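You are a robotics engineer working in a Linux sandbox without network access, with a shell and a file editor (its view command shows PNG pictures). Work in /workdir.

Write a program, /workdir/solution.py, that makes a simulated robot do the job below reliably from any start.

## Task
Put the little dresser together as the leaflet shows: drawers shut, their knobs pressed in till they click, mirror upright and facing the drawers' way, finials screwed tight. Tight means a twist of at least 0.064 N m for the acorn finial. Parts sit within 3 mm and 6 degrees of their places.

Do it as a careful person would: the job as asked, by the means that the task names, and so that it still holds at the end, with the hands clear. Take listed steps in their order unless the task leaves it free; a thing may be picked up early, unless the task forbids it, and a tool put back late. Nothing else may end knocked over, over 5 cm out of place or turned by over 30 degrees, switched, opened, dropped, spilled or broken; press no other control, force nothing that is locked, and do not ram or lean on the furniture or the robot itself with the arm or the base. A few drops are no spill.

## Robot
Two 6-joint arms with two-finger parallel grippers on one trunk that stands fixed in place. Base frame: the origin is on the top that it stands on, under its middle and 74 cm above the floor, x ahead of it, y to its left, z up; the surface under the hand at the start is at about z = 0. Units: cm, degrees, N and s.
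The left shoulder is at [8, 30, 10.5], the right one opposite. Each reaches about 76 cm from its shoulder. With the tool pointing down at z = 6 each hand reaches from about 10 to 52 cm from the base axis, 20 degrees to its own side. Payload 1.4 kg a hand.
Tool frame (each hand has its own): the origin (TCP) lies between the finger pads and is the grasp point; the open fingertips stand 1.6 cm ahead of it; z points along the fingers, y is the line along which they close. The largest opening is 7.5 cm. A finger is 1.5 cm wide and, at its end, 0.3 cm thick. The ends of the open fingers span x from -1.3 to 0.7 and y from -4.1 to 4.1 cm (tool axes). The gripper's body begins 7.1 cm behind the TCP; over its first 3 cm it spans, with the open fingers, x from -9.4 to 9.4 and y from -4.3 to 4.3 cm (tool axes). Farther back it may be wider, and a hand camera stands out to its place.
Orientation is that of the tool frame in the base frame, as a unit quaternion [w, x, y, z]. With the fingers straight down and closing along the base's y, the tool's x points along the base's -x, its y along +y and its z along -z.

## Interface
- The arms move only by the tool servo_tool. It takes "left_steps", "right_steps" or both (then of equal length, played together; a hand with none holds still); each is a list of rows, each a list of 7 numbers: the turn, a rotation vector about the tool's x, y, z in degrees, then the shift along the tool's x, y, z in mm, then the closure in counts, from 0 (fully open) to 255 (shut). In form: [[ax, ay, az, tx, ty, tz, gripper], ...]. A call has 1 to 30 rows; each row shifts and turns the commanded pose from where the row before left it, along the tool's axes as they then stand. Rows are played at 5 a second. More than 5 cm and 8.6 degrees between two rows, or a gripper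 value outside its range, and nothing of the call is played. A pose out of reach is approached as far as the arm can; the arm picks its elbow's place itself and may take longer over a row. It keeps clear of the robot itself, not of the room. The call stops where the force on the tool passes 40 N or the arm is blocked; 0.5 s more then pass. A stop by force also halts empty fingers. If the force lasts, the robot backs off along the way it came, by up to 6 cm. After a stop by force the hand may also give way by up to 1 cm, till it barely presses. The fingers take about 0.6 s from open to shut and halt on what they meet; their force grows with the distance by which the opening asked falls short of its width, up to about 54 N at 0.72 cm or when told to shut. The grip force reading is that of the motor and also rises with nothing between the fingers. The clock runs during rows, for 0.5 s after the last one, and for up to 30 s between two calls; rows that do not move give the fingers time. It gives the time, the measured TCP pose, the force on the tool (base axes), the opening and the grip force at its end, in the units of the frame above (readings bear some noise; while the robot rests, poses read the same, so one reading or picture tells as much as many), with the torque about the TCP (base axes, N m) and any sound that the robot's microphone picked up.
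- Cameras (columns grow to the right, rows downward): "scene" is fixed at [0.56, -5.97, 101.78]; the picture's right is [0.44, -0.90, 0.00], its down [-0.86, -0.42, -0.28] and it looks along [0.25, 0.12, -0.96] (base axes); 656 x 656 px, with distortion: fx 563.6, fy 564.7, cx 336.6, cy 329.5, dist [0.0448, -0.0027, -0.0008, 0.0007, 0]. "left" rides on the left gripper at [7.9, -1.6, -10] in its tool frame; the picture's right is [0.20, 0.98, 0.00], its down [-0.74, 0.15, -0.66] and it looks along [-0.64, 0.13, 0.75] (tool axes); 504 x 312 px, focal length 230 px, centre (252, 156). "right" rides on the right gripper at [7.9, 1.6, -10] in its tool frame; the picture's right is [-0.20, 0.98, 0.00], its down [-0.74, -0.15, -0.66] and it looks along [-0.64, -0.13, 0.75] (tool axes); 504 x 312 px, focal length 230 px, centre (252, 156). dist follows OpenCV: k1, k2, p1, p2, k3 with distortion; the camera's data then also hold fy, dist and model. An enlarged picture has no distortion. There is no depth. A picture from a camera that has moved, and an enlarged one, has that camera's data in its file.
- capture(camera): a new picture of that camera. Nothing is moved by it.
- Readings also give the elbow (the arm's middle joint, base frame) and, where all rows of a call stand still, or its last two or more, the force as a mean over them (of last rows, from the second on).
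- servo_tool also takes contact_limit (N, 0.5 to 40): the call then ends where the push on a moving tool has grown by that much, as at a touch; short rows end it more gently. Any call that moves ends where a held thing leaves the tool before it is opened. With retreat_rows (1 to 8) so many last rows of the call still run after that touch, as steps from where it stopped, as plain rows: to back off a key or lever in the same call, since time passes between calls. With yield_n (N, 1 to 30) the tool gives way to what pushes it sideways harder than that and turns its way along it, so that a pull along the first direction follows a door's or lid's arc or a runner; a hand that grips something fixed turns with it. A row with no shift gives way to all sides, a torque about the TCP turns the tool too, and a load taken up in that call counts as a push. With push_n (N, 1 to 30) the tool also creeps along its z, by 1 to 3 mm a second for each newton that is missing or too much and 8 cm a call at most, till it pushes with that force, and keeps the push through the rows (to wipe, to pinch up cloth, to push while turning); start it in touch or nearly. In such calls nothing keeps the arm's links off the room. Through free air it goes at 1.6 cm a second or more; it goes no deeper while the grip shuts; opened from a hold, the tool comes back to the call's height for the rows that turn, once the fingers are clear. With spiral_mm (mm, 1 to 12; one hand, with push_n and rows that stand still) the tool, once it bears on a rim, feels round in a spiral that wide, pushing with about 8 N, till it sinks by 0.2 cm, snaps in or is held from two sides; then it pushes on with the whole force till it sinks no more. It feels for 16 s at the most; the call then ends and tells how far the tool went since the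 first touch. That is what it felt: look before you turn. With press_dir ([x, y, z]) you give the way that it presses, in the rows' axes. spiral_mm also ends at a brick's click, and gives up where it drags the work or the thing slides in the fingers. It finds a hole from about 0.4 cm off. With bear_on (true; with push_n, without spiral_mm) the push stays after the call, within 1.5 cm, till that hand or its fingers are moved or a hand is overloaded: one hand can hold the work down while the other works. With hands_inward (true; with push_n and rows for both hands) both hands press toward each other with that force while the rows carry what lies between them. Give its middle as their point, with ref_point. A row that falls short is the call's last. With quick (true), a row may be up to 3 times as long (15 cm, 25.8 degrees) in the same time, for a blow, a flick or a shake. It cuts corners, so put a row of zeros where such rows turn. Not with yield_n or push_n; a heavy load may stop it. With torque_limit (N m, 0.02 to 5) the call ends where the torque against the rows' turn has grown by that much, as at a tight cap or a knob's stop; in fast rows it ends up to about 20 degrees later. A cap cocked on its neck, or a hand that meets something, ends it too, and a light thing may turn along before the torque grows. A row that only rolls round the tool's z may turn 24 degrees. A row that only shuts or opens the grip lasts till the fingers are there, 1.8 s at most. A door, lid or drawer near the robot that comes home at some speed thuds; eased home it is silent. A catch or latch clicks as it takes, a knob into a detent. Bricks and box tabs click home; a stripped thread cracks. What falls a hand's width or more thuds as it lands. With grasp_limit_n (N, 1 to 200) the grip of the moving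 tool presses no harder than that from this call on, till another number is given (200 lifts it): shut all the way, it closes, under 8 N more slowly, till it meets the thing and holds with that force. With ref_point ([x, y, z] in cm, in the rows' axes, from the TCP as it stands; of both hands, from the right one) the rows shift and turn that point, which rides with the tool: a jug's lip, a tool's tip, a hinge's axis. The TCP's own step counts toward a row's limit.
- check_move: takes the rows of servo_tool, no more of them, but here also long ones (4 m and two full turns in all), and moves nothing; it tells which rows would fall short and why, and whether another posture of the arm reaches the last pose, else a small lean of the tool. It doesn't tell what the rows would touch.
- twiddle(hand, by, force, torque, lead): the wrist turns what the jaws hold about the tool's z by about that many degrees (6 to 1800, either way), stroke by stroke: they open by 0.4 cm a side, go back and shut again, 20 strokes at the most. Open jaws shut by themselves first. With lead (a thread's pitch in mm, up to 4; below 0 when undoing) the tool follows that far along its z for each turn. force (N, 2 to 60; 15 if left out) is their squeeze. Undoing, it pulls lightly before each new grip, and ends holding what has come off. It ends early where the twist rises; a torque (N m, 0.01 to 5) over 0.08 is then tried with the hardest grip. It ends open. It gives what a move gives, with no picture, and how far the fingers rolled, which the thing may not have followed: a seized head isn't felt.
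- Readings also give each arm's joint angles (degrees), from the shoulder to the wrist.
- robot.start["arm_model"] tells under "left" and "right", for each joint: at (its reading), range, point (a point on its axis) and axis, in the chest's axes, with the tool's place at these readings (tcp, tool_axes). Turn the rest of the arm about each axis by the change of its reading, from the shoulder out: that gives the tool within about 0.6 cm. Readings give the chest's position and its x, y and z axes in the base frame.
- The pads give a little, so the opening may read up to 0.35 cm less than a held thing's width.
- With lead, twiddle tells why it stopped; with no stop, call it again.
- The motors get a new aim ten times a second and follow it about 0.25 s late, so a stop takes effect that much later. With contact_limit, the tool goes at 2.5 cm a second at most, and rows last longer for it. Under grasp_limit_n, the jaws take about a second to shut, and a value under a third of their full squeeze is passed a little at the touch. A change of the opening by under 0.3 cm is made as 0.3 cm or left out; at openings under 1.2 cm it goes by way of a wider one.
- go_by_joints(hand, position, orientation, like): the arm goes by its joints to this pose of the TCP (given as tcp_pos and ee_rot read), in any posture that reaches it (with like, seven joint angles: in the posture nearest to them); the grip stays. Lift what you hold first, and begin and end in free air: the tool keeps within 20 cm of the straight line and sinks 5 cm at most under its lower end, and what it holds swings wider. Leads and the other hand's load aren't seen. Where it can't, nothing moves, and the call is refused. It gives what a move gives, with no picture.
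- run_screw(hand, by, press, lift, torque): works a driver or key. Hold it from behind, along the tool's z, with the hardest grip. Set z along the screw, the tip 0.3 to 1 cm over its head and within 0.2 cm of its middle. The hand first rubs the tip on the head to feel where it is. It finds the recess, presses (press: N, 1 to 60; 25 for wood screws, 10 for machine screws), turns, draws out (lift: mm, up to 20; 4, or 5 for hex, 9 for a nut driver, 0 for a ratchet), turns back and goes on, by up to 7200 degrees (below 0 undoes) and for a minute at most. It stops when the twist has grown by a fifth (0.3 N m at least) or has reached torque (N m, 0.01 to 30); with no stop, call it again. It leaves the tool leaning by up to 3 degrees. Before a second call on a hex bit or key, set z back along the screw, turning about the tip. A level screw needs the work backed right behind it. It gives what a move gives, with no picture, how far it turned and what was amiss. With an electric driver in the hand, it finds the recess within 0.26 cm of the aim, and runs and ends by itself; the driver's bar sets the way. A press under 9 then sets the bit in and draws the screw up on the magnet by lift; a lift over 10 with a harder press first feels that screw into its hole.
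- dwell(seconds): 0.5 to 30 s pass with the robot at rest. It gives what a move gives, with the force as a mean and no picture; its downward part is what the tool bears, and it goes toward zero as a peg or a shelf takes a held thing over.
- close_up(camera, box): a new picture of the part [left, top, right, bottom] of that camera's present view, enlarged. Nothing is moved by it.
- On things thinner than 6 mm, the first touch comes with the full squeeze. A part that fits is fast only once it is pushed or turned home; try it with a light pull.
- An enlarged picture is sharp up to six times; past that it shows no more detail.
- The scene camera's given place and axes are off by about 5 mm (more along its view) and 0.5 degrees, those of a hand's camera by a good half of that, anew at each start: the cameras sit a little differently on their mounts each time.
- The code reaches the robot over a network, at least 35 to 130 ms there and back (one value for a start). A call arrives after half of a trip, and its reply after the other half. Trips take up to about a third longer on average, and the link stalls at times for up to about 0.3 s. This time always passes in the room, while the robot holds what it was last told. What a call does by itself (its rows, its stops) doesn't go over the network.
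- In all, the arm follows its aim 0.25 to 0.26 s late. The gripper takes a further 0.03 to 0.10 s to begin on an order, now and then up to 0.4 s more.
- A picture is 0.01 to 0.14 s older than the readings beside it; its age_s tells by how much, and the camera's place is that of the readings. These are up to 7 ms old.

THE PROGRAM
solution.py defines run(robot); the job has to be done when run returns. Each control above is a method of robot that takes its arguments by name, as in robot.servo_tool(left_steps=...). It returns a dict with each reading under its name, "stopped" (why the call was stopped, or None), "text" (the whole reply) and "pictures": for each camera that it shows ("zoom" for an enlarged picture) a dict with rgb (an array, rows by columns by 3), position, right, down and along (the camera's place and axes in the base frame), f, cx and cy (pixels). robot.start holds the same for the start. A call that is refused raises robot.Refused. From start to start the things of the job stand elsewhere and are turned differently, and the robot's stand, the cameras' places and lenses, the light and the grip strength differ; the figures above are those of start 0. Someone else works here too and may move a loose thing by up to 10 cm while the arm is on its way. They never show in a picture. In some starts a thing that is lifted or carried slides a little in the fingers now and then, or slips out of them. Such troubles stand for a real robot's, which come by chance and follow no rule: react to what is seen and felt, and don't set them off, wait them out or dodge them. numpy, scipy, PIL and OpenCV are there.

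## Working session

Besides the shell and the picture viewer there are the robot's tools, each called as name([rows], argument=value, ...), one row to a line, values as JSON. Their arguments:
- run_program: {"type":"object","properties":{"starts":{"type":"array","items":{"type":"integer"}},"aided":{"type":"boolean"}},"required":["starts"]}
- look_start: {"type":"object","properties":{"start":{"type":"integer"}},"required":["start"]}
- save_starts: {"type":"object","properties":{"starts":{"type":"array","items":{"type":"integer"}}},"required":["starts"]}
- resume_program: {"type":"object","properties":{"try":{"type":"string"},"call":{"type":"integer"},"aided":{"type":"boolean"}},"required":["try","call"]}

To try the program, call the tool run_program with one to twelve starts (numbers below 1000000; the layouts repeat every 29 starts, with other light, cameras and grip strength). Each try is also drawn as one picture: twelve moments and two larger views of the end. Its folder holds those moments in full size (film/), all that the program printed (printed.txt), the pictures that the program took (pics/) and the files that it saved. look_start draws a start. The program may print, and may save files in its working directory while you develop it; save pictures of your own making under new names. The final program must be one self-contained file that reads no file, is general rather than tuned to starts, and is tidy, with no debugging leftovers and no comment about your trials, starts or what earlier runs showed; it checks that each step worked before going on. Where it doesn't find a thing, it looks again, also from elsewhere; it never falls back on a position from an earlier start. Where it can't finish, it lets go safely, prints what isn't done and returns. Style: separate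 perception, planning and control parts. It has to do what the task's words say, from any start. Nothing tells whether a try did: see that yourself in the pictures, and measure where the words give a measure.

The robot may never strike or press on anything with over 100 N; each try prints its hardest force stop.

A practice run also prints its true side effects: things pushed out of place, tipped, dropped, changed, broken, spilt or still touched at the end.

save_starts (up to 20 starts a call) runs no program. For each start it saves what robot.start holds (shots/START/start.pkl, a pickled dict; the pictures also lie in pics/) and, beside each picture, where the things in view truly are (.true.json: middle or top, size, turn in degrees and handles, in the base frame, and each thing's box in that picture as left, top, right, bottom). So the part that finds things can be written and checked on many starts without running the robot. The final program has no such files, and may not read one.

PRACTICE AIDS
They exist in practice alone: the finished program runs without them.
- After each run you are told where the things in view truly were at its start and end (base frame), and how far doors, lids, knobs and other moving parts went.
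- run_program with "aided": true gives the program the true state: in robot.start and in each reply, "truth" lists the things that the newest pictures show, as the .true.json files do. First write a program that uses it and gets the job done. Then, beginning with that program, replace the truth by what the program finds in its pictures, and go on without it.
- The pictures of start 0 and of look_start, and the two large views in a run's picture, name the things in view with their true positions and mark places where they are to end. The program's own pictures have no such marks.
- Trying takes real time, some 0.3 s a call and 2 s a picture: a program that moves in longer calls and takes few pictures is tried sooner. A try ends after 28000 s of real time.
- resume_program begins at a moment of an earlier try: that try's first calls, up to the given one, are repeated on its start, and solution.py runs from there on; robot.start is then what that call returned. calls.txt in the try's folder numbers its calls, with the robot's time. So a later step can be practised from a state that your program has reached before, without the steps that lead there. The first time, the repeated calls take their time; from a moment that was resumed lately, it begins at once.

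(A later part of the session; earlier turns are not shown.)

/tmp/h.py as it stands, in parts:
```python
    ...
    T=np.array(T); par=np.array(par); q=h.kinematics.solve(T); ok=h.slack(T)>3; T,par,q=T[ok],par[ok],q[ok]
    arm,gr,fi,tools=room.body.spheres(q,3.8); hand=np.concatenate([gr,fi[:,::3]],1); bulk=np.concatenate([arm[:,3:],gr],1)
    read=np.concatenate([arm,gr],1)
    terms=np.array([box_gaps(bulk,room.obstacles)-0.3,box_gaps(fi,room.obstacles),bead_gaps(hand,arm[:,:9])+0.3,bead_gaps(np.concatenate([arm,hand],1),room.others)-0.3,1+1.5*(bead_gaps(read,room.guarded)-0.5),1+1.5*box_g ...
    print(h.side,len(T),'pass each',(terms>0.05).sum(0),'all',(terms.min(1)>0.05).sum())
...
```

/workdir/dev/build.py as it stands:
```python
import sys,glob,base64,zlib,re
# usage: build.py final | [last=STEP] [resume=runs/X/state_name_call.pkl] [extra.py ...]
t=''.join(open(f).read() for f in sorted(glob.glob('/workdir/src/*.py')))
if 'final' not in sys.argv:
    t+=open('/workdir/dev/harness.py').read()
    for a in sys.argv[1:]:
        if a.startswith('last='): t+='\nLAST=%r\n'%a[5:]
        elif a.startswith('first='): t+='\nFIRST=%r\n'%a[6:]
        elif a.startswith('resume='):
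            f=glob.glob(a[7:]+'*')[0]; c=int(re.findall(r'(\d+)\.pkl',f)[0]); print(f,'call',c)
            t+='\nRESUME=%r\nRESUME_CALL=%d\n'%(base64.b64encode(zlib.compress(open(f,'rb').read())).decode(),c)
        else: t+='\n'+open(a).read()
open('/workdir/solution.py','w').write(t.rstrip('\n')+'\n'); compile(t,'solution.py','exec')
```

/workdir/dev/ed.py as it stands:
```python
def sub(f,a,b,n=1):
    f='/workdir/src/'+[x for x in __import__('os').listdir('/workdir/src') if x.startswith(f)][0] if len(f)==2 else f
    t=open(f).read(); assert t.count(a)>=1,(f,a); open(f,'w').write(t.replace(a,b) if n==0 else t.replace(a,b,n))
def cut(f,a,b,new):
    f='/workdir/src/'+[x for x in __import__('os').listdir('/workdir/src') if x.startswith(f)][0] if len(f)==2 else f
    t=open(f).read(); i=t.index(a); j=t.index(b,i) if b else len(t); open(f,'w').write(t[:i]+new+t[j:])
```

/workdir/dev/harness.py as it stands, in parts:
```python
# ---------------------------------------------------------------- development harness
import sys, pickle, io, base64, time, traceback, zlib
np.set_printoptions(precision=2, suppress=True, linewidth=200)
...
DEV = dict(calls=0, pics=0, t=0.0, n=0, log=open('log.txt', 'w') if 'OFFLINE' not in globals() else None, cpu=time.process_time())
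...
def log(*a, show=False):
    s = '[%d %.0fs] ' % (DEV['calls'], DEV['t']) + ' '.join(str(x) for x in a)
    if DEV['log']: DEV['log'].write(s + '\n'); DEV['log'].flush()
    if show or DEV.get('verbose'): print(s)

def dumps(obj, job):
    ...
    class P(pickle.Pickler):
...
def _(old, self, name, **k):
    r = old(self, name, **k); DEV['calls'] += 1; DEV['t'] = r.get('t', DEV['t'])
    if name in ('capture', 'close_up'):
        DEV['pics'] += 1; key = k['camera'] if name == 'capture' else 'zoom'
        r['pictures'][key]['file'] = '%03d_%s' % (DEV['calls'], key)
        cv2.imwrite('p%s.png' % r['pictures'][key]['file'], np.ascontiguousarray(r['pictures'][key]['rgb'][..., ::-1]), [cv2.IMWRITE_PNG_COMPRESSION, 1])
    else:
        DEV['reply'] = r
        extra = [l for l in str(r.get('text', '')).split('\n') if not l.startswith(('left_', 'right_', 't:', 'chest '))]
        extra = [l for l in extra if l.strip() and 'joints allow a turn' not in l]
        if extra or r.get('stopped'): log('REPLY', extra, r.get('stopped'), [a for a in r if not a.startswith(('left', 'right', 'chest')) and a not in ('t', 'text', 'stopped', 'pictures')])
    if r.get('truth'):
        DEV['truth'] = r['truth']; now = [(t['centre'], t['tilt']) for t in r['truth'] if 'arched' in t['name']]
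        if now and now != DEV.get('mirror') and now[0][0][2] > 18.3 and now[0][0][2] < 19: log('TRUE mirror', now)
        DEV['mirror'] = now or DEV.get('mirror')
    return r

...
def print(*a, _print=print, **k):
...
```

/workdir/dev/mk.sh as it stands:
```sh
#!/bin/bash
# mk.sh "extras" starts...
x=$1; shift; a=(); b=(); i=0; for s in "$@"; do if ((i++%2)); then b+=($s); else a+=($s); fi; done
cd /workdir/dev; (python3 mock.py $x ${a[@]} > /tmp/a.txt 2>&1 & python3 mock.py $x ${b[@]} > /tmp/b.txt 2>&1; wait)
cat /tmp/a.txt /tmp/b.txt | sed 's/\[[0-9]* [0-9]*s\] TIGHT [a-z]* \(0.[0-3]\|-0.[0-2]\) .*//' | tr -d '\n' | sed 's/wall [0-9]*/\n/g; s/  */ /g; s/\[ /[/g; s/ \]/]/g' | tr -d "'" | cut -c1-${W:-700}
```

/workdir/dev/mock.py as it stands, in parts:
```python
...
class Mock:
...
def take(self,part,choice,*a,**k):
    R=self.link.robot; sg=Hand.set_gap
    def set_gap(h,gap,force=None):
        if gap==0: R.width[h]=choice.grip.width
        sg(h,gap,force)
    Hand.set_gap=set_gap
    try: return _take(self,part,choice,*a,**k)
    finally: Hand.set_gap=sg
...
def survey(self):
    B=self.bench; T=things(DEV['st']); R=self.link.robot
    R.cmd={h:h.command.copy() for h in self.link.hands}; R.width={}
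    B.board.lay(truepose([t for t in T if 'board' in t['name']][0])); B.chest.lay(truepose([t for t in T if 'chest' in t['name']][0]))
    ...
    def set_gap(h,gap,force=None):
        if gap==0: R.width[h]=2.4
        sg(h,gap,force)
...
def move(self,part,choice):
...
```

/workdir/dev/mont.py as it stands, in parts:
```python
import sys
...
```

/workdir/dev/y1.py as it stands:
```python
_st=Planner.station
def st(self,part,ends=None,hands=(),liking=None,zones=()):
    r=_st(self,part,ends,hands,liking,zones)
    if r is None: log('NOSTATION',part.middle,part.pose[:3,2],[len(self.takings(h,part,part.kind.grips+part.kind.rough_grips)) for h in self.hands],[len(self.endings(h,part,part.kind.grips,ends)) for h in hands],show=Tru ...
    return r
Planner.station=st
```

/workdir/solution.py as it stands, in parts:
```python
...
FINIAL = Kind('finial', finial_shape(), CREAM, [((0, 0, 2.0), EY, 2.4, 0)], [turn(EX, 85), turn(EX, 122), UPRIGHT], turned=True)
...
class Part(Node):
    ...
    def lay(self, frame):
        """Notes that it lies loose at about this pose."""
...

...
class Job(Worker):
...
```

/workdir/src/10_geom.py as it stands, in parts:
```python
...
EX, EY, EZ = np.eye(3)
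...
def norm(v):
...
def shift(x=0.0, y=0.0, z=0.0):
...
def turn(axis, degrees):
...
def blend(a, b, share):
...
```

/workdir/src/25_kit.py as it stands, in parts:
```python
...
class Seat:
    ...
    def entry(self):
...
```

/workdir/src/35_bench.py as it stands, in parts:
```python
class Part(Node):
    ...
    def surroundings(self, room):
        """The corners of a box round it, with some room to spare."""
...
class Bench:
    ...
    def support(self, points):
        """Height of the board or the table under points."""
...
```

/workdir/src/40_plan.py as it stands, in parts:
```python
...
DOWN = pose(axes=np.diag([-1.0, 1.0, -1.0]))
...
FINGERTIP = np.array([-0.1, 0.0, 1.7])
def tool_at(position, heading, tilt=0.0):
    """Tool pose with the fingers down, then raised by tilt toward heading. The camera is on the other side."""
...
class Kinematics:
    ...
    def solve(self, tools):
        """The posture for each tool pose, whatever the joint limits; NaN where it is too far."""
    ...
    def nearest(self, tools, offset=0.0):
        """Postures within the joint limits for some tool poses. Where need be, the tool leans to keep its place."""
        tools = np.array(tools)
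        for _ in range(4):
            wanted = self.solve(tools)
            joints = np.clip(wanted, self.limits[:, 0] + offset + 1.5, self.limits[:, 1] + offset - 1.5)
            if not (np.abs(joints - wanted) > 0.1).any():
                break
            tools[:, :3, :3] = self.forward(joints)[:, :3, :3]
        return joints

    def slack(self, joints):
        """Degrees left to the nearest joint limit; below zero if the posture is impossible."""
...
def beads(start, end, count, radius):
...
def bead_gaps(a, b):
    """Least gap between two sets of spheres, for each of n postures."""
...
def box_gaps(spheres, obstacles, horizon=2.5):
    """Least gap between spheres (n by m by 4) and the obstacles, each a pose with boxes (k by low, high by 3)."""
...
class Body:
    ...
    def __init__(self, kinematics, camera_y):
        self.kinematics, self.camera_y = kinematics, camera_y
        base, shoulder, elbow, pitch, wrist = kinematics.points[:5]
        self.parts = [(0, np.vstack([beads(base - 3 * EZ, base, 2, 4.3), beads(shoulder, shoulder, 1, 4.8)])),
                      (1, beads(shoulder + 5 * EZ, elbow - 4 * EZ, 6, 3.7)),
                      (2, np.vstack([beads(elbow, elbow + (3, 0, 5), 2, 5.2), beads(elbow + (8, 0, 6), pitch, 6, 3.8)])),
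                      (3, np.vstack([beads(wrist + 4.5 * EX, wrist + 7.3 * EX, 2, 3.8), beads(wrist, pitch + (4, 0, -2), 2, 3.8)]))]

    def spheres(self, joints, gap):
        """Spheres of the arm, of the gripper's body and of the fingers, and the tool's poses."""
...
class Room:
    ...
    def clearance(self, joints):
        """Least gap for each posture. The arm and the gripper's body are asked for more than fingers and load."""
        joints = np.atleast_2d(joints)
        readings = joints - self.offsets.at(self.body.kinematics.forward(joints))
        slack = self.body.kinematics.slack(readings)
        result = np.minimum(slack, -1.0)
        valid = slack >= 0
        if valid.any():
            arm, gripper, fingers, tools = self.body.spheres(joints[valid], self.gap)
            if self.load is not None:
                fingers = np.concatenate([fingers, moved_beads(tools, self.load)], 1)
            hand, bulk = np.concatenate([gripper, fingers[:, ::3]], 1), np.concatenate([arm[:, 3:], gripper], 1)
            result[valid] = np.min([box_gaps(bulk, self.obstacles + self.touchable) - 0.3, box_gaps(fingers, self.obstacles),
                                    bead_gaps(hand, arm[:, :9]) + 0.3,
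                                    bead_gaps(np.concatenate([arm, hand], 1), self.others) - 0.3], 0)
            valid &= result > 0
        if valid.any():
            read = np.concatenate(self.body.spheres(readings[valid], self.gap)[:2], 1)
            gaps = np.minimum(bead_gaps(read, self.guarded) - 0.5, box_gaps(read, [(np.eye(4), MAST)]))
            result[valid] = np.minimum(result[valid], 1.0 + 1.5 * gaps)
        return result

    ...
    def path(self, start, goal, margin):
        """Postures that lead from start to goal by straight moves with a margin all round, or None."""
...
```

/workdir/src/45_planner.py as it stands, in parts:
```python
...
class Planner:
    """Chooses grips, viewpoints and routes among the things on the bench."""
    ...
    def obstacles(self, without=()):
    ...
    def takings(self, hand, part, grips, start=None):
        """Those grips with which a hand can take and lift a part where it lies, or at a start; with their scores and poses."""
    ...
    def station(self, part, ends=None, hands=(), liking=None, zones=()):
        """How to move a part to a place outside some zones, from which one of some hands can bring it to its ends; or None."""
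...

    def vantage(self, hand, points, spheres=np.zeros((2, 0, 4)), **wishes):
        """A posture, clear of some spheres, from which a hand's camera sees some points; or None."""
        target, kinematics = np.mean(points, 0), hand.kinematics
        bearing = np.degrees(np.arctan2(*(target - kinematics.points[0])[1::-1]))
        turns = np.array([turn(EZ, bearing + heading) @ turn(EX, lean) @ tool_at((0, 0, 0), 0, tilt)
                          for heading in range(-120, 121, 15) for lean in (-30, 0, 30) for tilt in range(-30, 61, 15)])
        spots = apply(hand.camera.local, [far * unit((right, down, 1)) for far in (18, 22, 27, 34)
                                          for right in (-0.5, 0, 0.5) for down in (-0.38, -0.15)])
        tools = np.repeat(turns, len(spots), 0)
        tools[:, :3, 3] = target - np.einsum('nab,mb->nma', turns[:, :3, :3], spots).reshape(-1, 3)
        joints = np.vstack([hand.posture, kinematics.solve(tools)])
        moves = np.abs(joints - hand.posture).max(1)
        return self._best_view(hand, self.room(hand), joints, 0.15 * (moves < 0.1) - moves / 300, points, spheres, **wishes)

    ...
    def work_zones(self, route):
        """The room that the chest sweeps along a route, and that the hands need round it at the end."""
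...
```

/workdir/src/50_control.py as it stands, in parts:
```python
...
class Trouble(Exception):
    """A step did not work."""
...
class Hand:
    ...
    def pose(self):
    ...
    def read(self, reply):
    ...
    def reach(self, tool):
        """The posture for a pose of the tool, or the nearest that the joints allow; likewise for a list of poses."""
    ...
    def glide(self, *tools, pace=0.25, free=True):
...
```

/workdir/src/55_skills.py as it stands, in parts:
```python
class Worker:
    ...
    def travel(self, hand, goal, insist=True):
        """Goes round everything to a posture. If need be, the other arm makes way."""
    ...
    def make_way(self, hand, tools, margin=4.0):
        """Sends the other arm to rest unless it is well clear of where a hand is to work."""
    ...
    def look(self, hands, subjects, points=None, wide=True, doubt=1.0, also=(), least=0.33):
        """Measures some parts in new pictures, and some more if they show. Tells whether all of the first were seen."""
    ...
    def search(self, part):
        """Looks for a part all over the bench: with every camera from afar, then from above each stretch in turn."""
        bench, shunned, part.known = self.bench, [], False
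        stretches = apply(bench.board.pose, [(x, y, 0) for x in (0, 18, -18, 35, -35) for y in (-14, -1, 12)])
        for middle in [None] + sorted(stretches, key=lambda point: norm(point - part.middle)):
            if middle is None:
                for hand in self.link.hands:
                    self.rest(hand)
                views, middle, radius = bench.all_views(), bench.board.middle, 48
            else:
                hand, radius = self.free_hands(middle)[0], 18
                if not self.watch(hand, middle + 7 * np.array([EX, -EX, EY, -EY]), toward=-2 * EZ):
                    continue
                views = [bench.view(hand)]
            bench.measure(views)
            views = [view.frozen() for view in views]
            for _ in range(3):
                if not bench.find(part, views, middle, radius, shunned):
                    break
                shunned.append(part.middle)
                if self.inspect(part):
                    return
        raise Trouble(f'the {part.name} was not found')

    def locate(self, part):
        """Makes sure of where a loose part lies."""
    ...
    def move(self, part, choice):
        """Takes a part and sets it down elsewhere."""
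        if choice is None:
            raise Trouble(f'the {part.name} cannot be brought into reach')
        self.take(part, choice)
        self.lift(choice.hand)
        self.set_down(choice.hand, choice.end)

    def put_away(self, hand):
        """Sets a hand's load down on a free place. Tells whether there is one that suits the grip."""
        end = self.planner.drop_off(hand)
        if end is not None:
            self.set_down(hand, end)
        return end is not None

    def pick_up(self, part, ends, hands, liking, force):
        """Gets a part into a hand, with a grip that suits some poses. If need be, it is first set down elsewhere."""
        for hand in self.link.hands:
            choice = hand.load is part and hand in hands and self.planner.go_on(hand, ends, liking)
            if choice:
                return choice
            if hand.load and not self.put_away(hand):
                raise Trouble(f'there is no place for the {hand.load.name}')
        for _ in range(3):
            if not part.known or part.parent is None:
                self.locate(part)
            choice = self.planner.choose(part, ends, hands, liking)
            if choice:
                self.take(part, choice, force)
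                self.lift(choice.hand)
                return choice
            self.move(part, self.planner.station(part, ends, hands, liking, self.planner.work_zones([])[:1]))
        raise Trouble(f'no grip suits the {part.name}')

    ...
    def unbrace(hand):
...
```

View /workdir/dev/m.png

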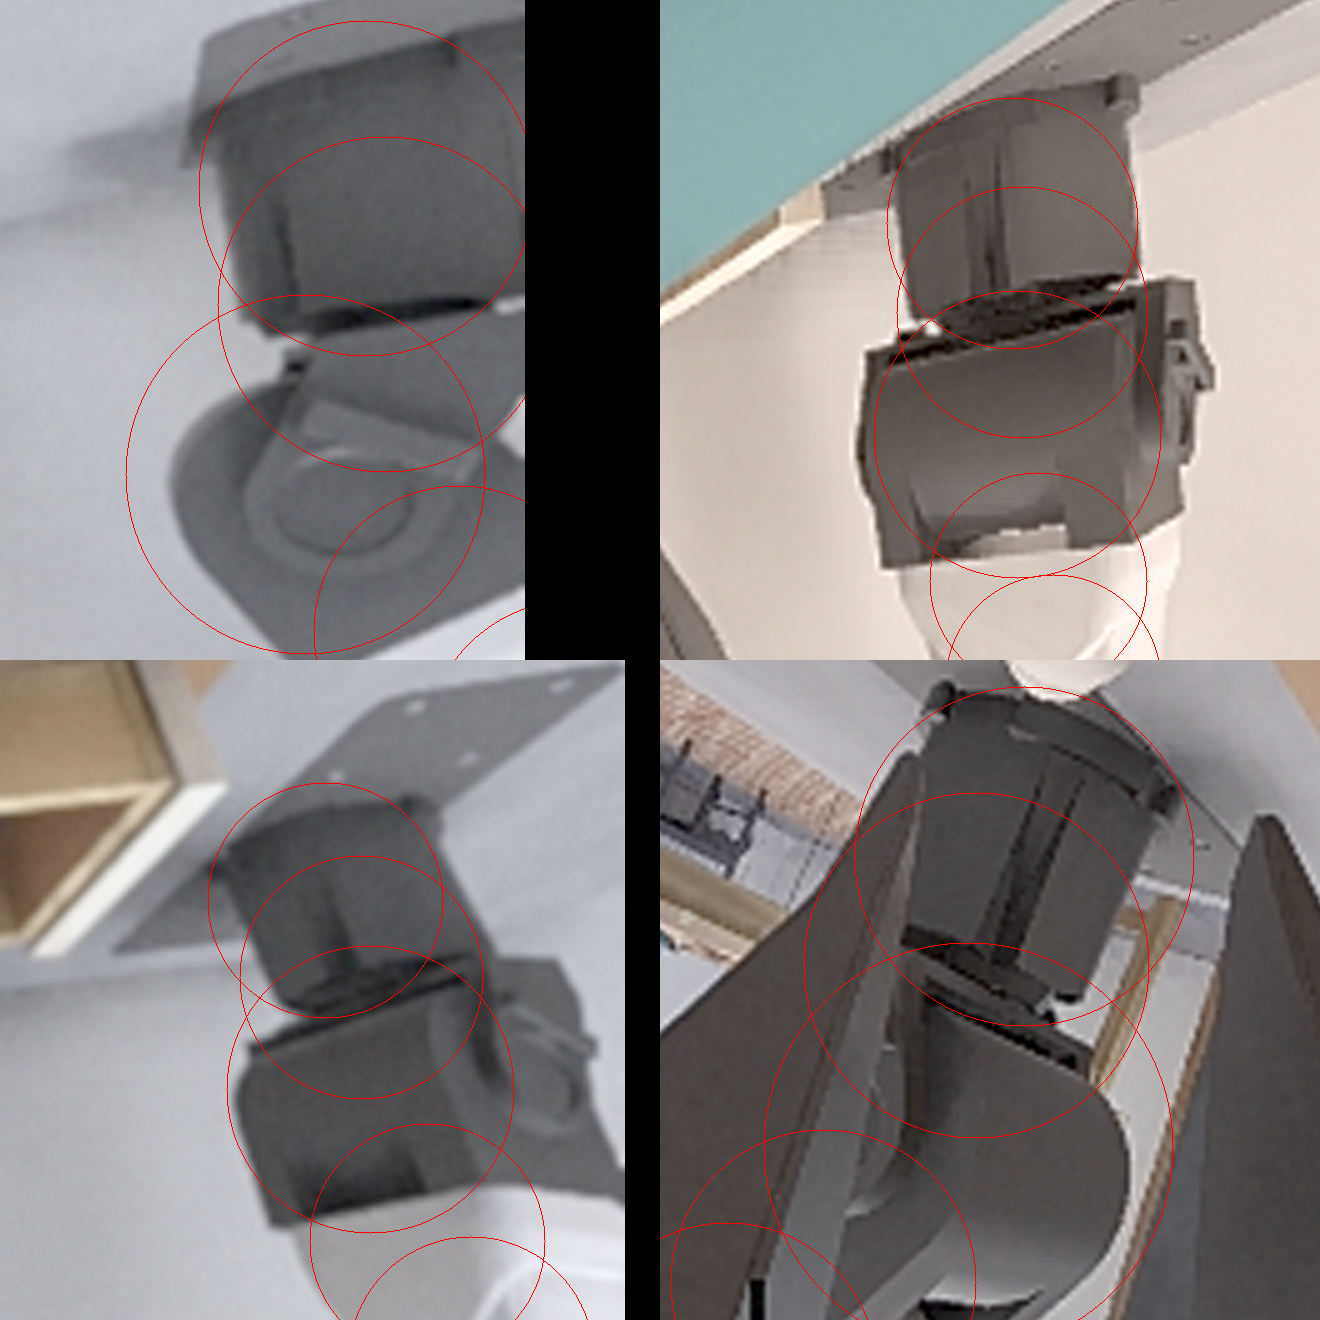

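```bash
cd /workdir/dev; python3 - <<'E'
from ed import *
sub('40',"np.vstack([beads(base - 3 * EZ, base, 2, 4.3), beads(shoulder, shoulder, 1, 4.8)])","np.vstack([beads(base - 4 * EZ, base - EZ, 2, 3.9), beads(shoulder - 2 * EY, shoulder + 2 * EY, 2, 3.9)])")
sub('40',"np.concatenate([arm[:, 3:], gripper], 1)","np.concatenate([arm[:, 4:], gripper], 1)")
sub('40',"bead_gaps(hand, arm[:, :9])","bead_gaps(hand, arm[:, :10])")
E
grep -n "\[:, :9\]\|\[3:\]" ../src/3*.py ../src/4*.py ../src/5*.py | grep -v "step\[3\|error\[3" | head; sed -i 's/arm\[:,:9\]/arm[:,:10]/; s/arm\[:,3:\]/arm[:,4:]/' lib.py /tmp/h.py;  python3 /tmp/h.py | tail -15
cat > /tmp/h2.py <<'E'
import sys; sys.path.insert(0,'/workdir/dev')
from mock import *
def setup(st):
    DEV.update(st=st); R=Mock(st); job=DEV['job']=Job(R); job.survey(); return job
job=setup(14); B=job.bench; P=job.planner
f=B.finials[0]
for p in ((11.0,-30),(11.7,-28.8),(13,-30),(14.3,-27.8),(11,-25),(11,-35),(11,-21),(14,-38)):
  out=[]
  for att in FINIAL.attitudes[:2]:
    for yaw in range(0,360,45):
        f.lay(pose((*p,0))@turn(EZ,yaw)@att)
        out.append('%d/%d'%tuple(len(P.takings(h,f,f.kind.grips+f.kind.rough_grips)) for h in P.hands))
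  print(p,' '.join(out))
E
python3 /tmp/h2.py
```

```text
right 3564 pass each [2217 1576  358 3564 3564 3507] all 17
[140  30 180] yaxis az 50 [-24.  -2.  56. -25.   8. -14.] [ 1.9  0.4  0.4 48.5 73.4  4.8]
[140  20 180] yaxis az 50 [-22. -15.  59. -25.   6. -17.] [ 2.2  0.4  0.3 46.7 70.8  4.8]
[160  20 195] yaxis az 56 [-13. -13.  58. -25.   3. -22.] [ 2.2  0.2  0.5 45.8 69.4  4.8]
[170  20 195] yaxis az 66 [ -6. -12.  57. -25.   1. -19.] [ 2.2  0.2  0.4 46.2 70.   4.8]
[130  30 180] yaxis az 40 [-32.  -4.  57. -25.   9. -16.] [ 1.9  0.4  0.2 48.5 73.5  4.8]
[120  30 180] yaxis az 30 [-39.  -5.  59. -25.  10. -18.] [ 1.9  0.3  0.2 48.7 73.7  4.8]
[150  20 195] yaxis az 46 [-19. -15.  59. -25.   4. -25.] [ 2.2  0.2  0.1 45.6 69.1  4.8]
[150  30 195] yaxis az 47 [-21.  -1.  55. -24.   5. -23.] [ 1.6  0.1  0.2 47.  71.3  4.8]
[160  30 195] yaxis az 57 [-14.  -0.  54. -24.   3. -20.] [ 1.3  0.1  0.4 46.8 70.9  4.8]
[170  30 195] yaxis az 67 [ -7.   1.  53. -24.   2. -18.] [ 1.   0.1  0.7 46.8 70.8  4.8]
[180  30 195] yaxis az 77 [  0.   1.  52. -24.   0. -15.] [ 1.   0.1  0.4 46.8 70.9  4.8]
[140  30 195] yaxis az 37 [-28.  -3.  56. -24.   6. -25.] [ 1.6  0.1  0.1 47.4 71.8  4.8]
[170  20 210] yaxis az 52 [-10. -14.  58. -24.  -0. -30.] [ 2.2  0.1  0.2 44.5 67.5  4.8]
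[180  20 210] yaxis az 62 [ -4. -13.  57. -24.  -1. -26.] [ 2.2  0.1  0.5 44.8 67.9  4.8]
(11.0, -30) 0/0 0/0 0/1 0/0 0/0 0/1 0/0 0/0 0/0 0/2 0/3 0/0 0/0 0/0 0/0 0/0
(11.7, -28.8) 0/0 0/11 0/8 0/0 0/0 0/4 0/3 0/0 0/2 0/9 0/4 0/0 0/2 0/4 0/3 0/0
(13, -30) 0/1 0/2 0/0 0/4 0/0 0/7 0/1 0/6 0/3 0/3 0/2 0/0 0/3 0/9 0/2 0/0
(14.3, -27.8) 0/2 0/4 0/2 0/14 0/1 0/3 0/1 0/14 0/2 0/7 0/4 0/0 0/3 0/5 0/4 0/0
(11, -25) 0/0 0/9 0/9 0/0 0/0 0/7 0/6 0/0 0/4 0/4 0/11 0/0 0/2 0/4 0/7 0/0
(11, -35) 0/7 0/6 0/20 0/8 0/7 0/4 0/19 0/8 0/14 0/8 0/4 0/7 0/10 0/5 0/7 0/6
(11, -21) 6/14 7/24 15/25 2/26 9/16 7/22 14/23 2/27 4/14 6/22 3/17 4/3 6/10 9/27 2/25 1/3
(14, -38) 0/138 0/178 0/141 0/173 0/132 0/173 0/133 0/173 0/82 0/35 0/62 0/113 0/90 0/31 0/80 0/120
```

```bash
cd /workdir/dev; W=420 ./mk.sh "y1.py" 14 12 16 6; cat > /tmp/h3.py <<'E'
import sys; sys.path.insert(0,'/workdir/dev')
from mock import *
def setup(st):
    DEV.update(st=st); R=Mock(st); job=DEV['job']=Job(R); job.survey(); return job
job=setup(14); B=job.bench; P=job.planner; h=job.link.right
c=B.finials[0].middle
for head,tilt,roll in [(180,t,r) for r in (180,150,120,90) for t in (10,20,30,40,50)]:
    t=pose(c)@turn(EZ,head)@turn(EY,-tilt)@DOWN@turn(EZ,roll)@shift(z=-1.0); q=h.kinematics.solve(t)
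    arm,gr,fi,_=h.body.spheres(q[None],3.8); a=arm[0,:10]
    def g(s): 
        d=np.linalg.norm(s[:,None,:3]-a[None,:,:3],axis=2)-s[:,None,3]-a[None,:,3]; i,j=np.unravel_index(d.argmin(),d.shape); return '%.1f(%d)'%(d.min(),j)
    print(head,tilt,roll,q.round(),'body',g(gr[0,:28]),'cam',g(gr[0,28:]),'fingers',g(fi[0]),'low %.1f'%(gr[0,:,2]-gr[0,:,3]).min(),'%.1f'%(fi[0,:,2]-fi[0,:,3]).min())
E
python3 /tmp/h3.py
```

```text
S14 [2 9s] MOVE finial right [[13.0, 1.0], [34.0, -11.0]][114 275s] MOVE knob left [[-32.0, -8.0], [-32.0, 1.0]][319 812s] NOSTATION [11.7 -28.8 1.21] [0.31 0.95 0.] [0, 0] [240, 433]S12 [28 63s] TIGHT right -0.5 [travel, brace, hold_chest, put_drawer, attempt][106 245s] MOVE knob left [[-32.0, -8.0], [-32.0, 1.0]][244 598s] MOVE finial right [[26.0, -6.0], [-1.0, -11.0]][412 1029s] end pics 161 cpu 24 
S6 [99 237s] MOVE knob left [[-32.0, -8.0], [-32.0, 1.0]][395 1006s] end pics 155 cpu 19 
180 10 180 [  5. -24.  60. -26.   1.  -5.] body 0.3(2) cam -2.6(4) fingers 1.2(2) low 5.8 0.5
180 20 180 [  4. -11.  56. -25.   1.  -4.] body 1.7(2) cam -2.8(4) fingers 1.3(0) low 4.1 0.4
180 30 180 [  4.   2.  52. -24.   2.  -3.] body 3.0(2) cam -2.3(4) fingers 1.3(0) low 2.2 0.4
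180 40 180 [  3.  14.  48. -21.   2.  -3.] body 4.3(2) cam -1.2(4) fingers 1.2(0) low 0.2 -0.4
180 50 180 [  3.  25.  43. -18.   2.  -2.] body 5.5(2) cam -0.5(5) fingers 1.2(0) low -1.7 -2.0
180 10 150 [ 15. -25.  60. -25.   3.  15.] body -0.3(3) cam -4.1(4) fingers 0.7(3) low 5.7 0.3
180 20 150 [ 12. -12.  57. -25.   4.  18.] body 0.9(3) cam -3.8(4) fingers 1.1(0) low 3.9 0.1
180 30 150 [ 11.   0.  52. -23.   5.  21.] body 2.1(3) cam -2.7(4) fingers 1.0(0) low 1.9 -0.1
180 40 150 [ 10.  12.  48. -21.   6.  23.] body 3.3(3) cam -1.4(4) fingers 1.1(0) low -0.1 -0.7
180 50 150 [  9.  24.  44. -18.   7.  24.] body 4.6(3) cam -0.2(5) fingers 1.2(0) low -2.1 -2.4
180 10 120 [ 25. -29.  61. -24.   4.  36.] body -1.6(3) cam -1.0(2) fingers -0.3(3) low 6.0 0.2
180 20 120 [ 20. -16.  58. -23.   7.  41.] body -0.5(3) cam -0.0(2) fingers 0.1(0) low 4.5 -0.1
180 30 120 [ 17.  -3.  54. -21.   8.  45.] body 0.8(3) cam 1.0(2) fingers 0.1(0) low 2.8 -0.4
180 40 120 [ 15.   9.  49. -19.  10.  48.] body 2.1(3) cam 2.4(2) fingers 0.2(0) low 1.1 -0.6
180 50 120 [ 14.  20.  45. -16.  10.  51.] body 3.4(3) cam 3.9(2) fingers 0.4(0) low -0.7 -1.2
180 10 90 [ 33. -34.  63. -20.   5.  58.] body -2.5(2) cam 0.3(2) fingers -1.0(2) low 6.7 0.2
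180 20 90 [ 25. -22.  59. -20.   8.  66.] body -1.5(2) cam 1.9(2) fingers -0.6(2) low 5.8 -0.1
180 30 90 [ 21.  -9.  55. -18.  10.  72.] body -0.3(2) cam 3.6(2) fingers -0.3(0) low 4.7 -0.4
180 40 90 [ 18.   3.  51. -16.  12.  76.] body 1.1(2) cam 5.4(2) fingers -0.1(0) low 3.5 -0.6
180 50 90 [ 16.  15.  47. -13.  12.  79.] body 2.5(2) cam 6.8(2) fingers 0.0(0) low 2.1 -0.8
```

```bash
cd /workdir/dev; python3 - <<'E'
from ed import *
sub('45','''    def vantage(self, hand, points,''','''    def sweep(self, part):
        """A hand, and two poses of its shut fingers that push a lying finial to where it is easier to take; or None."""
        turns = np.array([tool_at((0, 0, 0), heading, tilt) @ turn(EZ, roll) @ pose(-FINGERTIP)
                          for heading in range(0, 360, 20) for tilt in range(0, 41, 10) for roll in range(0, 360, 30)])
        best = (0, None)
        for hand, way in itertools.product(self.hands, [turn(EZ, yaw)[:3, 0] for yaw in range(0, 360, 30)]):
            track = np.c_[part.middle + np.outer(np.arange(1, 6), way), np.full(5, 0.9)]
            if box_gaps(track[None], self.obstacles([part]))[0] < 0 or not self.bench.support(track[:, :3]).all():
                continue
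            tools = np.array([pose(part.middle + along * way - 0.45 * EZ) @ turns for along in (-2.8, -0.8, 1.2, 3.2)])
            tools = tools[:, hand.slack(tools).min(0) > 4]
            room = self.room(hand, 0.0, without=[part], alone=True)
            gaps = np.min([room.clearance(joints) for joints in hand.kinematics.solve(tools)], 0)
            if gaps.max(initial=0) > 0.2:
                ease = sum(len(self.takings(taker, part, part.kind.grips, pose(5 * way) @ part.pose)) for taker in self.hands)
                chosen = np.argmax(np.minimum(gaps, 0.35) + np.min([bead_gaps(*self._hand_and_foot(hand, row)) for row in tools], 0) / 20)
                best = max(best, (1 + ease, (hand, tools[[0, -1], chosen])), key=lambda entry: entry[0])
        return best[1]

    def vantage(self, hand, points,''')
E
grep -n "def support" -A12 ../src/35_bench.py; cat ../src/35_bench.py
```

```text
72:    def support(self, points):
73-        """Height of the board or the table under points."""
74-        local = apply(inverse(self.board.pose), points)
75-        return BOARD_TOP * ((np.abs(local[..., 0]) < 36) & (np.abs(local[..., 1]) < 15))
76-
77-    def resting(self, part):
78-        """The pose in which a part comes to lie when it is let go where it is."""
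79-        frame = part.pose
80-        if part.kind.turned:
81-            attitude = min(part.kind.attitudes, key=lambda other: abs(other[2, 2] - frame[2, 2]))
82-            yaw = np.degrees(np.arctan2(frame[0, 2], -frame[1, 2]))
83-        else:
84-            attitude = max(part.kind.attitudes, key=lambda other: other[2, :3] @ frame[2, :3])


class Part(Node):
    """A thing on the bench. It is unknown, lies loose, or rides with its holder, a hand or the dresser."""

    def __init__(self, kind):
        super().__init__(kind.name, shape=kind.shape)
        self.kind, self.known, self.play, self.pivot = kind, False, None, np.eye(4)

    @property
    def middle(self):
        return apply(self.pose, self.shape.middle)

    @property
    def corners(self):
        return apply(self.pose, self.shape.corners)

    def surroundings(self, room):
        """The corners of a box round it, with some room to spare."""
        corners = self.corners
        return np.array(list(itertools.product(*zip(corners.min(0) - room, corners.max(0) + room))))

    def angle_to(self, frame):
        return angle_between(self.pose[:3, 2], frame[:3, 2]) if self.kind.turned else distance(self.pose, frame)[1]

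    def lay(self, frame):
        """Notes that it lies loose at about this pose."""
        self.parent, self.local, self.known, self.play = None, frame.copy(), True, None
        self.loosen()

    def ride(self, parent, frame, play, pivot=np.eye(4)):
        """Notes that it sits in or on something, with some play (cm, degrees) about a frame given in its own."""
        self.parent, self.known, self.play, self.pivot = parent, True, play, pivot
        self.place(frame)
        self.loosen()

    def loosen(self, scale=1.0):
        """Allows for the ways in which it can lie otherwise than thought."""
        if self.play:
            self.doubt(*(scale * np.array(spread) for spread in self.play), self.pose @ self.pivot)
        elif self.kind.turned:
            along = unit(self.pose[:3, 2] * (1, 1, 0) + (1e-3, 0, 0))
            self.doubt((0.3 * scale, 0.3 * scale, 0.12), (0, 4 * scale, 5 * scale),
                       pose(self.middle, np.c_[along, np.cross(EZ, along), EZ]))
        else:
            self.doubt((0.25 * scale, 0.25 * scale, 0.01), (0.05, 0.05, 1.2 * scale), pose(self.middle))


class Bench:
    """What is known of the board and the parts, and the looking that keeps it up to date."""

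    def __init__(self, link):
        self.link, self.start = link, link.robot.start['pictures']
        self.overhead = Node('scene camera', camera_pose(self.start['scene']))
        self.board, self.chest = Part(BOARD), Part(CHEST)
        self.kit = [Part(kind) for kind, *_ in KIT]
        self.drawers, self.knobs, (self.rail,), self.posts, (self.mirror,) = (
            [part for part in self.kit if part.kind is kind] for kind in (DRAWER, KNOB, RAIL, POST, MIRROR))
        self.finials = [Part(FINIAL), Part(FINIAL)]
        self.parts = [self.board, self.chest] + self.kit + self.finials

    def known(self):
        return [part for part in self.parts if part.known]

    def loose(self):
        """The known parts that lie about or in their holders."""
        return [part for part in self.known()[1:] if part.parent in (None, self.board)]

    def scene(self):
        return self.known() + [hand.node for hand in self.link.hands]

    def support(self, points):
        """Height of the board or the table under points."""
        local = apply(inverse(self.board.pose), points)
        return BOARD_TOP * ((np.abs(local[..., 0]) < 36) & (np.abs(local[..., 1]) < 15))

    def resting(self, part):
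        """The pose in which a part comes to lie when it is let go where it is."""
        frame = part.pose
        if part.kind.turned:
            attitude = min(part.kind.attitudes, key=lambda other: abs(other[2, 2] - frame[2, 2]))
            yaw = np.degrees(np.arctan2(frame[0, 2], -frame[1, 2]))
        else:
            attitude = max(part.kind.attitudes, key=lambda other: other[2, :3] @ frame[2, :3])
            yaw = yaw_of(frame[:3, :3] @ attitude[:3, :3].T)
        return flat(*part.middle[:2], self.support(part.middle), yaw) @ attitude

    def view(self, hand=None, box=None, picture=None):
        """A picture from a hand or, with none, from the scene camera."""
        picture = picture or self.link.picture(hand.side if hand else 'scene', box)
        screens = [other.spheres()[0] + (0, 0, 0, 0.4) for other in self.link.hands if other is not hand]
        return View(picture, hand.camera if hand else self.overhead, np.vstack(screens))

    def close_view(self, hand, points, least=130):
        """An enlarged picture round some points, or None if they are not in the camera's field."""
        wide = View(self.start[hand.side if hand else 'scene'], hand.camera if hand else self.overhead)
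        pixels, depths = wide.project(np.asarray(points))
        pixels = pixels[(depths > 3) & wide.inside(pixels, -30)]
        if not len(pixels):
            return None
        size = wide.size * np.clip(max((np.ptp(pixels, axis=0) + 30) / wide.size), least / wide.size[0], 1)
        corner = np.clip((pixels.min(0) + pixels.max(0) - size) / 2, 0, wide.size - size)
        return self.view(hand, np.r_[corner, corner + size])

    def all_views(self):
        """Pictures from both hands, and enlarged ones of both halves of the board from the scene camera."""
        halves = [apply(self.board.pose, list(itertools.product(xs, (-22, 18), (0, 10)))) for xs in ((-42, 2), (-2, 42))]
        return [self.view(hand) for hand in self.link.hands] + [self.close_view(None, points) for points in halves]

    def measure(self, views, subjects=(), least=0.33):
        """Fits the cameras' carriers and the subjects to some views.

        Returns the subjects that were recognised, by at least some share of their outline."""
        hands = [hand for hand in self.link.hands if any(view.camera is hand.camera for view in views)]
        carriers = [hand.node for hand in hands] + [self.overhead] * any(view.camera is self.overhead for view in views)
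        parts = list(subjects) + [part for part in (self.board, self.chest) if part.known and part not in subjects]
        widened = False
        while True:
            pairs = [(view, part) for view in views for part in parts if self._may_show(view, part)]
            fit = Fit(carriers + [part for part in subjects if part in parts], self.scene())
            for carrier in carriers:
                fit.hunt([(view, part) for view, part in pairs if carrier in view.camera.chain()
                          and carrier not in part.chain()], [carrier])
            for part in fit.free[len(carriers):]:
                fit.hunt([(view, shown) for view, shown in pairs if part in shown.chain()], [part])
            fit.refine(pairs)
            evidence = {part: fit.evidence(part) for part in parts}
            absent = [part for part, (share, count) in evidence.items() if count and share < (least if part in subjects else 0.33)]
            if not absent:
                break
            fit.undo()
            if widened:
                parts = [part for part in parts if part not in absent]
            else:
                widened = True
                for hand in hands:
                    hand.distrust()
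        for hand in hands:
            hand.learn(fit.cov_of(hand.node))
        self.last_fit = fit
        return [part for part in subjects if part in parts and evidence[part][1] >= 20]

    def missing(self, parts):
        """Those of some parts that new pictures from all cameras should show where they were, but do not."""
        views, missed = self.all_views(), []
        self.measure(views)
        for part in parts:
            part.loosen(1.5)
            fit, pairs = Fit([part], self.scene()), [(view, part) for view in views if self._may_show(view, part)]
            fit.hunt(pairs)
            fit.refine(pairs)
            share, count = fit.evidence()
            fit.undo()
            if count >= 15 and share < 0.42:
                missed.append(part)
        return missed

    @staticmethod
    def _may_show(view, part):
        pixel, depth = view.project(part.middle)
        return depth > -part.shape.radius and (depth < 2 * part.shape.radius
                                               or view.inside(pixel, -1.5 * part.shape.radius * view.focal[0] / depth))

    def calibrate(self, hand, view):
        """Finds how a hand's camera sits on its mount, from the edges of the fingers."""
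        size, view.size = view.size, np.minimum(view.size, (view.size[0], 225))
        fit = Fit([hand.camera], [hand.node])
        fit.hunt([(view, hand.node)])
        fit.refine([(view, hand.node)])
        view.size = size
        if fit.evidence()[0] < 0.35:
            fit.undo()

    def find_board(self):
        """Finds the board with the kit in its holders, and the hands' true places beside it, in the first pictures."""
        solids = list(BOARD.shape.solids)
        for kind, home, *_ in KIT:
            solids += [Solid(*np.split(apply(home, solid.corners), 2), solid.material) for solid in kind.shape.solids]
        views = [self.view(hand, picture=self.start[hand.side]) for hand in self.link.hands]
        overhead = self.view(picture=self.start['scene'])
        for hand, view in zip(self.link.hands, views):
            self.calibrate(hand, view)
        maps = [ColourMap(view, [hand.node for hand in self.link.hands]) for view in [overhead] + views]
        spots = np.stack(np.meshgrid(np.arange(24, 41, 0.8), np.arange(-8, 13, 0.8), 0), -1).reshape(-1, 3)
        guesses = likely_poses(maps, Shape(solids), CORK, [turn(EZ, yaw) for yaw in range(-104, -75, 2)], spots, 45, 1)
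        if not guesses:
            raise Trouble('the board was not found')
        self.board.lay(guesses[0][1])
        for part, (_, home, cm, degrees) in zip(self.kit, KIT):
            part.ride(self.board, self.board.pose @ home, (cm, degrees))
        for finial in self.finials:
            finial.place(self.board.pose @ shift(25, -8, BOARD_TOP))
        self.board.loosen(3)
        self.overhead.doubt(0.3, 0.3)
        fit = Fit([self.board, self.overhead], self.scene())
        pairs = [(overhead, part) for part in self.known()]
        fit.hunt(pairs, [self.board])
        fit.refine(pairs)
        self.overhead.doubt(0.1, 0.1)
        for view in views:
            self.measure([view], [part for part in self.kit if part.shape.radius > 4])
        return [overhead] + views

    def find(self, part, views, centre, radius, shunned=()):
        """Searches some views for a part that lies loose within a radius of a point, but not at some shunned points."""
        kind, part.known, was = part.kind, False, (part.parent, part.local)
        maps = [ColourMap(view, self.scene()) for view in views]
        step = float(np.clip(kind.shape.radius / 8, 0.35, 1.0))
        spots = np.stack(np.meshgrid(*[np.arange(-radius, radius, step)] * 2, 0), -1).reshape(-1, 3)
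        spots = spots[np.linalg.norm(spots, axis=1) < radius] + (centre[0], centre[1], 0)
        for point in [*shunned, *(other.middle for other in self.known() if other.kind is kind)]:
            spots = spots[np.linalg.norm((spots - point)[:, :2], axis=1) > 2.0]
        spots[:, 2] = self.support(spots)
        height = apply(kind.attitudes[0], kind.shape.middle)[2] * EZ
        votes = [m.vote(spots + height, kind.colour) for m in maps]
        if kind is not MIRROR:
            spots = spots[np.max([chance * usable for chance, usable in votes], 0) > 0.4]
        attitudes, best = kind.headings(30 if kind.turned else 10), (0.58 if kind.turned else 0.42, None)
        for colours, frame in likely_poses(maps, kind.shape, kind.colour, attitudes, spots, 9 if kind.turned else 16):
            part.lay(frame)
            part.loosen(2.5)
            fit, pairs = Fit([part], self.scene()), [(view, part) for view in views]
            fit.hunt(pairs)
            fit.refine(pairs)
            share, count = fit.evidence()
            if count >= 10 and share + 0.15 * min(colours - 0.4, 0.4) > best[0]:
                best = share + 0.15 * min(colours - 0.4, 0.4), part.pose
        if best[1] is None:
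            part.known, (part.parent, part.local) = False, was
        else:
            part.lay(best[1])
        self.last_score = best[0]
        return part.known

    def orient(self, part, views):
        """Tries a loose turned part in every attitude about its head, and keeps the one that explains the most edges.

        Returns the share of its outline that was found."""
        eye, head = views[-1].camera.pose[:3, 3], apply(part.pose, part.kind.head)
        pairs, ground, results = [(view, part) for view in views], self.support(head), []

        def tried(frame, doubt):
            part.lay(frame)
            part.loosen(doubt)
            fit = Fit([part], self.scene())
            fit.refine(pairs, (5.0, 2.0))
            share, count = fit.evidence()
            return (share - 0.35) * count, share, part.pose

        for attitude in part.kind.headings(24):
            frame = shift(z=ground) @ attitude
            local = apply(frame, part.kind.head)
            spot = eye + (head - eye) * (local[2] - eye[2]) / min(head[2] - eye[2], -1)
            results.append(tried(shift(*(spot - local)[:2]) @ frame, 1.5))
        _, share, frame = max(results, key=lambda result: result[0])
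        part.lay(frame)
        return share
```

```bash
cd /workdir/dev; python3 - <<'E'
from ed import *
cut('45','    def sweep(self, part):','    def vantage(self, hand, points,','''    def sweep(self, part):
        """A hand, and two poses of its shut fingers that push a lying finial to where it is easier to take; or None."""
        turns = np.array([tool_at((0, 0, 0), heading, tilt) @ turn(EZ, roll) @ pose(-FINGERTIP)
                          for heading in range(0, 360, 20) for tilt in range(0, 41, 10) for roll in range(0, 360, 30)])
        best = (0, None)
        for hand, way in itertools.product(self.hands, [turn(EZ, yaw)[:3, 0] for yaw in range(0, 360, 30)]):
            track = np.c_[part.middle + np.outer(np.arange(1, 6), way), np.full(5, 0.9)]
            places = [part.middle + along * way - 0.45 * EZ for along in (-2.8, -0.8, 1.2, 3.2)]
            tools = np.array([pose(place) @ turns for place in places + [places[0] + 2 * EZ, places[2] + 2 * EZ]])
            tools, room = tools[:, hand.slack(tools).min(0) > 4], self.room(hand, 0.0, without=[part], alone=True)
            if tools.size and box_gaps(track[None], room.obstacles)[0] > 0 and bead_gaps(track, hand.spheres()[0][:2]) > 0:
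                gaps = np.array([room.clearance(joints) for joints in hand.kinematics.solve(tools)])
                scores = (gaps.min(0) > 0.15) * (1 + gaps[4:].min(0))
                if scores.max() > 0:
                    grips = sum(len(self.takings(taker, part, part.kind.grips, pose(5 * way) @ part.pose)) for taker in self.hands)
                    best = max(best, (scores.max() + np.log1p(grips), (hand, tools[[0, 3], scores.argmax()])), key=lambda entry: entry[0])
        return best[1]

''')
sub('55','''    def put_away(self, hand):''','''    def nudge(self, part):
        """Pushes a finial out of a place where no grip fits."""
        plan, thought = part.kind is FINIAL and self.planner.sweep(part), part.middle
        if not plan:
            raise Trouble(f'the {part.name} cannot be brought into reach')
        hand, tools = plan
        self.make_way(hand, tools)
        self.unbrace(hand)
        hand.set_gap(0, 15)
        self.travel(hand, hand.reach(shift(z=2.5) @ tools[0]))
        if self.look([hand], [part], part.surroundings(1.5), least=0.48):
            start, end = shift(*(part.middle - thought)[:2]) @ tools
            hand.glide(shift(z=2.0) @ start, start)
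            hand.glide(end, pace=0.06, free=False)
            part.lay(pose((end - start)[:3, 3] * 0.7) @ part.pose)
            hand.glide(shift(z=3.0) @ blend(start, end, 0.85))
        self.locate(part)

    def put_away(self, hand):''')
sub('55','''        if choice is None:
            raise Trouble(f'the {part.name} cannot be brought into reach')
        self.take(part, choice)
''','''        self.take(part, choice)
''')
sub('55','''        for _ in range(3):
            if not part.known or part.parent is None:''','''        for _ in range(4):
            if not part.known or part.parent is None:''')
sub('55','''            self.move(part, self.planner.station(part, ends, hands, liking, self.planner.work_zones([])[:1]))
''','''            choice = self.planner.station(part, ends, hands, liking, self.planner.work_zones([])[:1])
            if choice:
                self.move(part, choice)
            else:
                self.nudge(part)
''')
sub('55','''            hand.glide(shift(z=3.0) @ blend(start, end, 0.85))
        self.locate(part)
''','''            hand.glide(shift(z=3.0) @ blend(start, end, 0.85))
''')
E
cat > y1.py <<'E'
_sw=Planner.sweep
def sw(self,part):
    t=time.time(); r=_sw(self,part); log('SWEEP',part.middle,r and (r[0].side,r[1][:,:3,3].round(1).tolist(),r[0].reach(r[1]).round().tolist()),'%.1fs'%(time.time()-t),show=True); return r
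Planner.sweep=sw
E
W=900 ./mk.sh "y1.py" 14 16
```

```text
S14 [2 9s] MOVE finial right [[13.0, 1.0], [34.0, -11.0]][114 275s] MOVE knob left [[-32.0, -8.0], [-32.0, 1.0]][319 812s] SWEEP [11.7 -28.8 1.21] (right, [[11.3, -25.9, 2.1], [14.3, -31.1, 2.1]], [[14.0, 8.0, 50.0, -18.0, -4.0, -56.0], [-1.0, 11.0, 45.0, -19.0, -14.0, -43.0]]) 3.5s[411 1059s] end pics 159 cpu 32 
S16 [96 224s] MOVE knob left [[-32.0, -8.0], [-32.0, 1.0]][240 602s] MOVE finial right [[33.0, -15.0], [0.0, -12.0]][320 802s] FAILED finial 2 AttributeError("Mock object has no attribute capture")[320 802s] Traceback (most recent call last): File "/workdir/dev/harness.py", line 129, in run try: job.attempt(name, step) if hasattr(job, attempt) else step() ~~~~~~~~~~~^^^^^^^^^^^^ File "/workdir/src/60_job.py", line 328, in attempt return step() File "/workdir/src/60_job.py", line 230, in put_finial hand = self.fetch(seat, self.link.hands, seat.depth + 1.8, 0.6, force=20) File "/workdir/src/55_skills.py", line 246, in fetch choice = self.pick_up(seat.part, [seat.pose(hover) @ aside, seat.pose(until)], hands, liking, force) File "/workdir/src/55_skills.py", line 231, in pick_up self.locate(part) ~~~~~~~~~~~^^^^^^ File "/workdir/src/55_skills.py", line 113, in locate self.search(part) ~~~~~~
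```

```bash
cd /workdir/dev; python3 - <<'E'
s=open('harness.py').read()
s=s.replace("""    if r.get('truth'):
""","""    if r.get('truth'):
        if DEV['log']:
            with open('truth.txt', 'a') as f: f.write(json.dumps([DEV['calls'], DEV['t'], [[t['name'], t['centre'], t.get('yaw'), t.get('tilt')] for t in r['truth']]]) + '\\n')
""").replace("import sys, pickle,","import json, sys, pickle,")
open('harness.py','w').write(s)
E
cd /workdir; du -sh runs; df -h . | tail -1; nproc; python3 dev/build.py
```

```text
2.5G	runs
/dev/vda        252G  4.4G   77G   6% /
2
```

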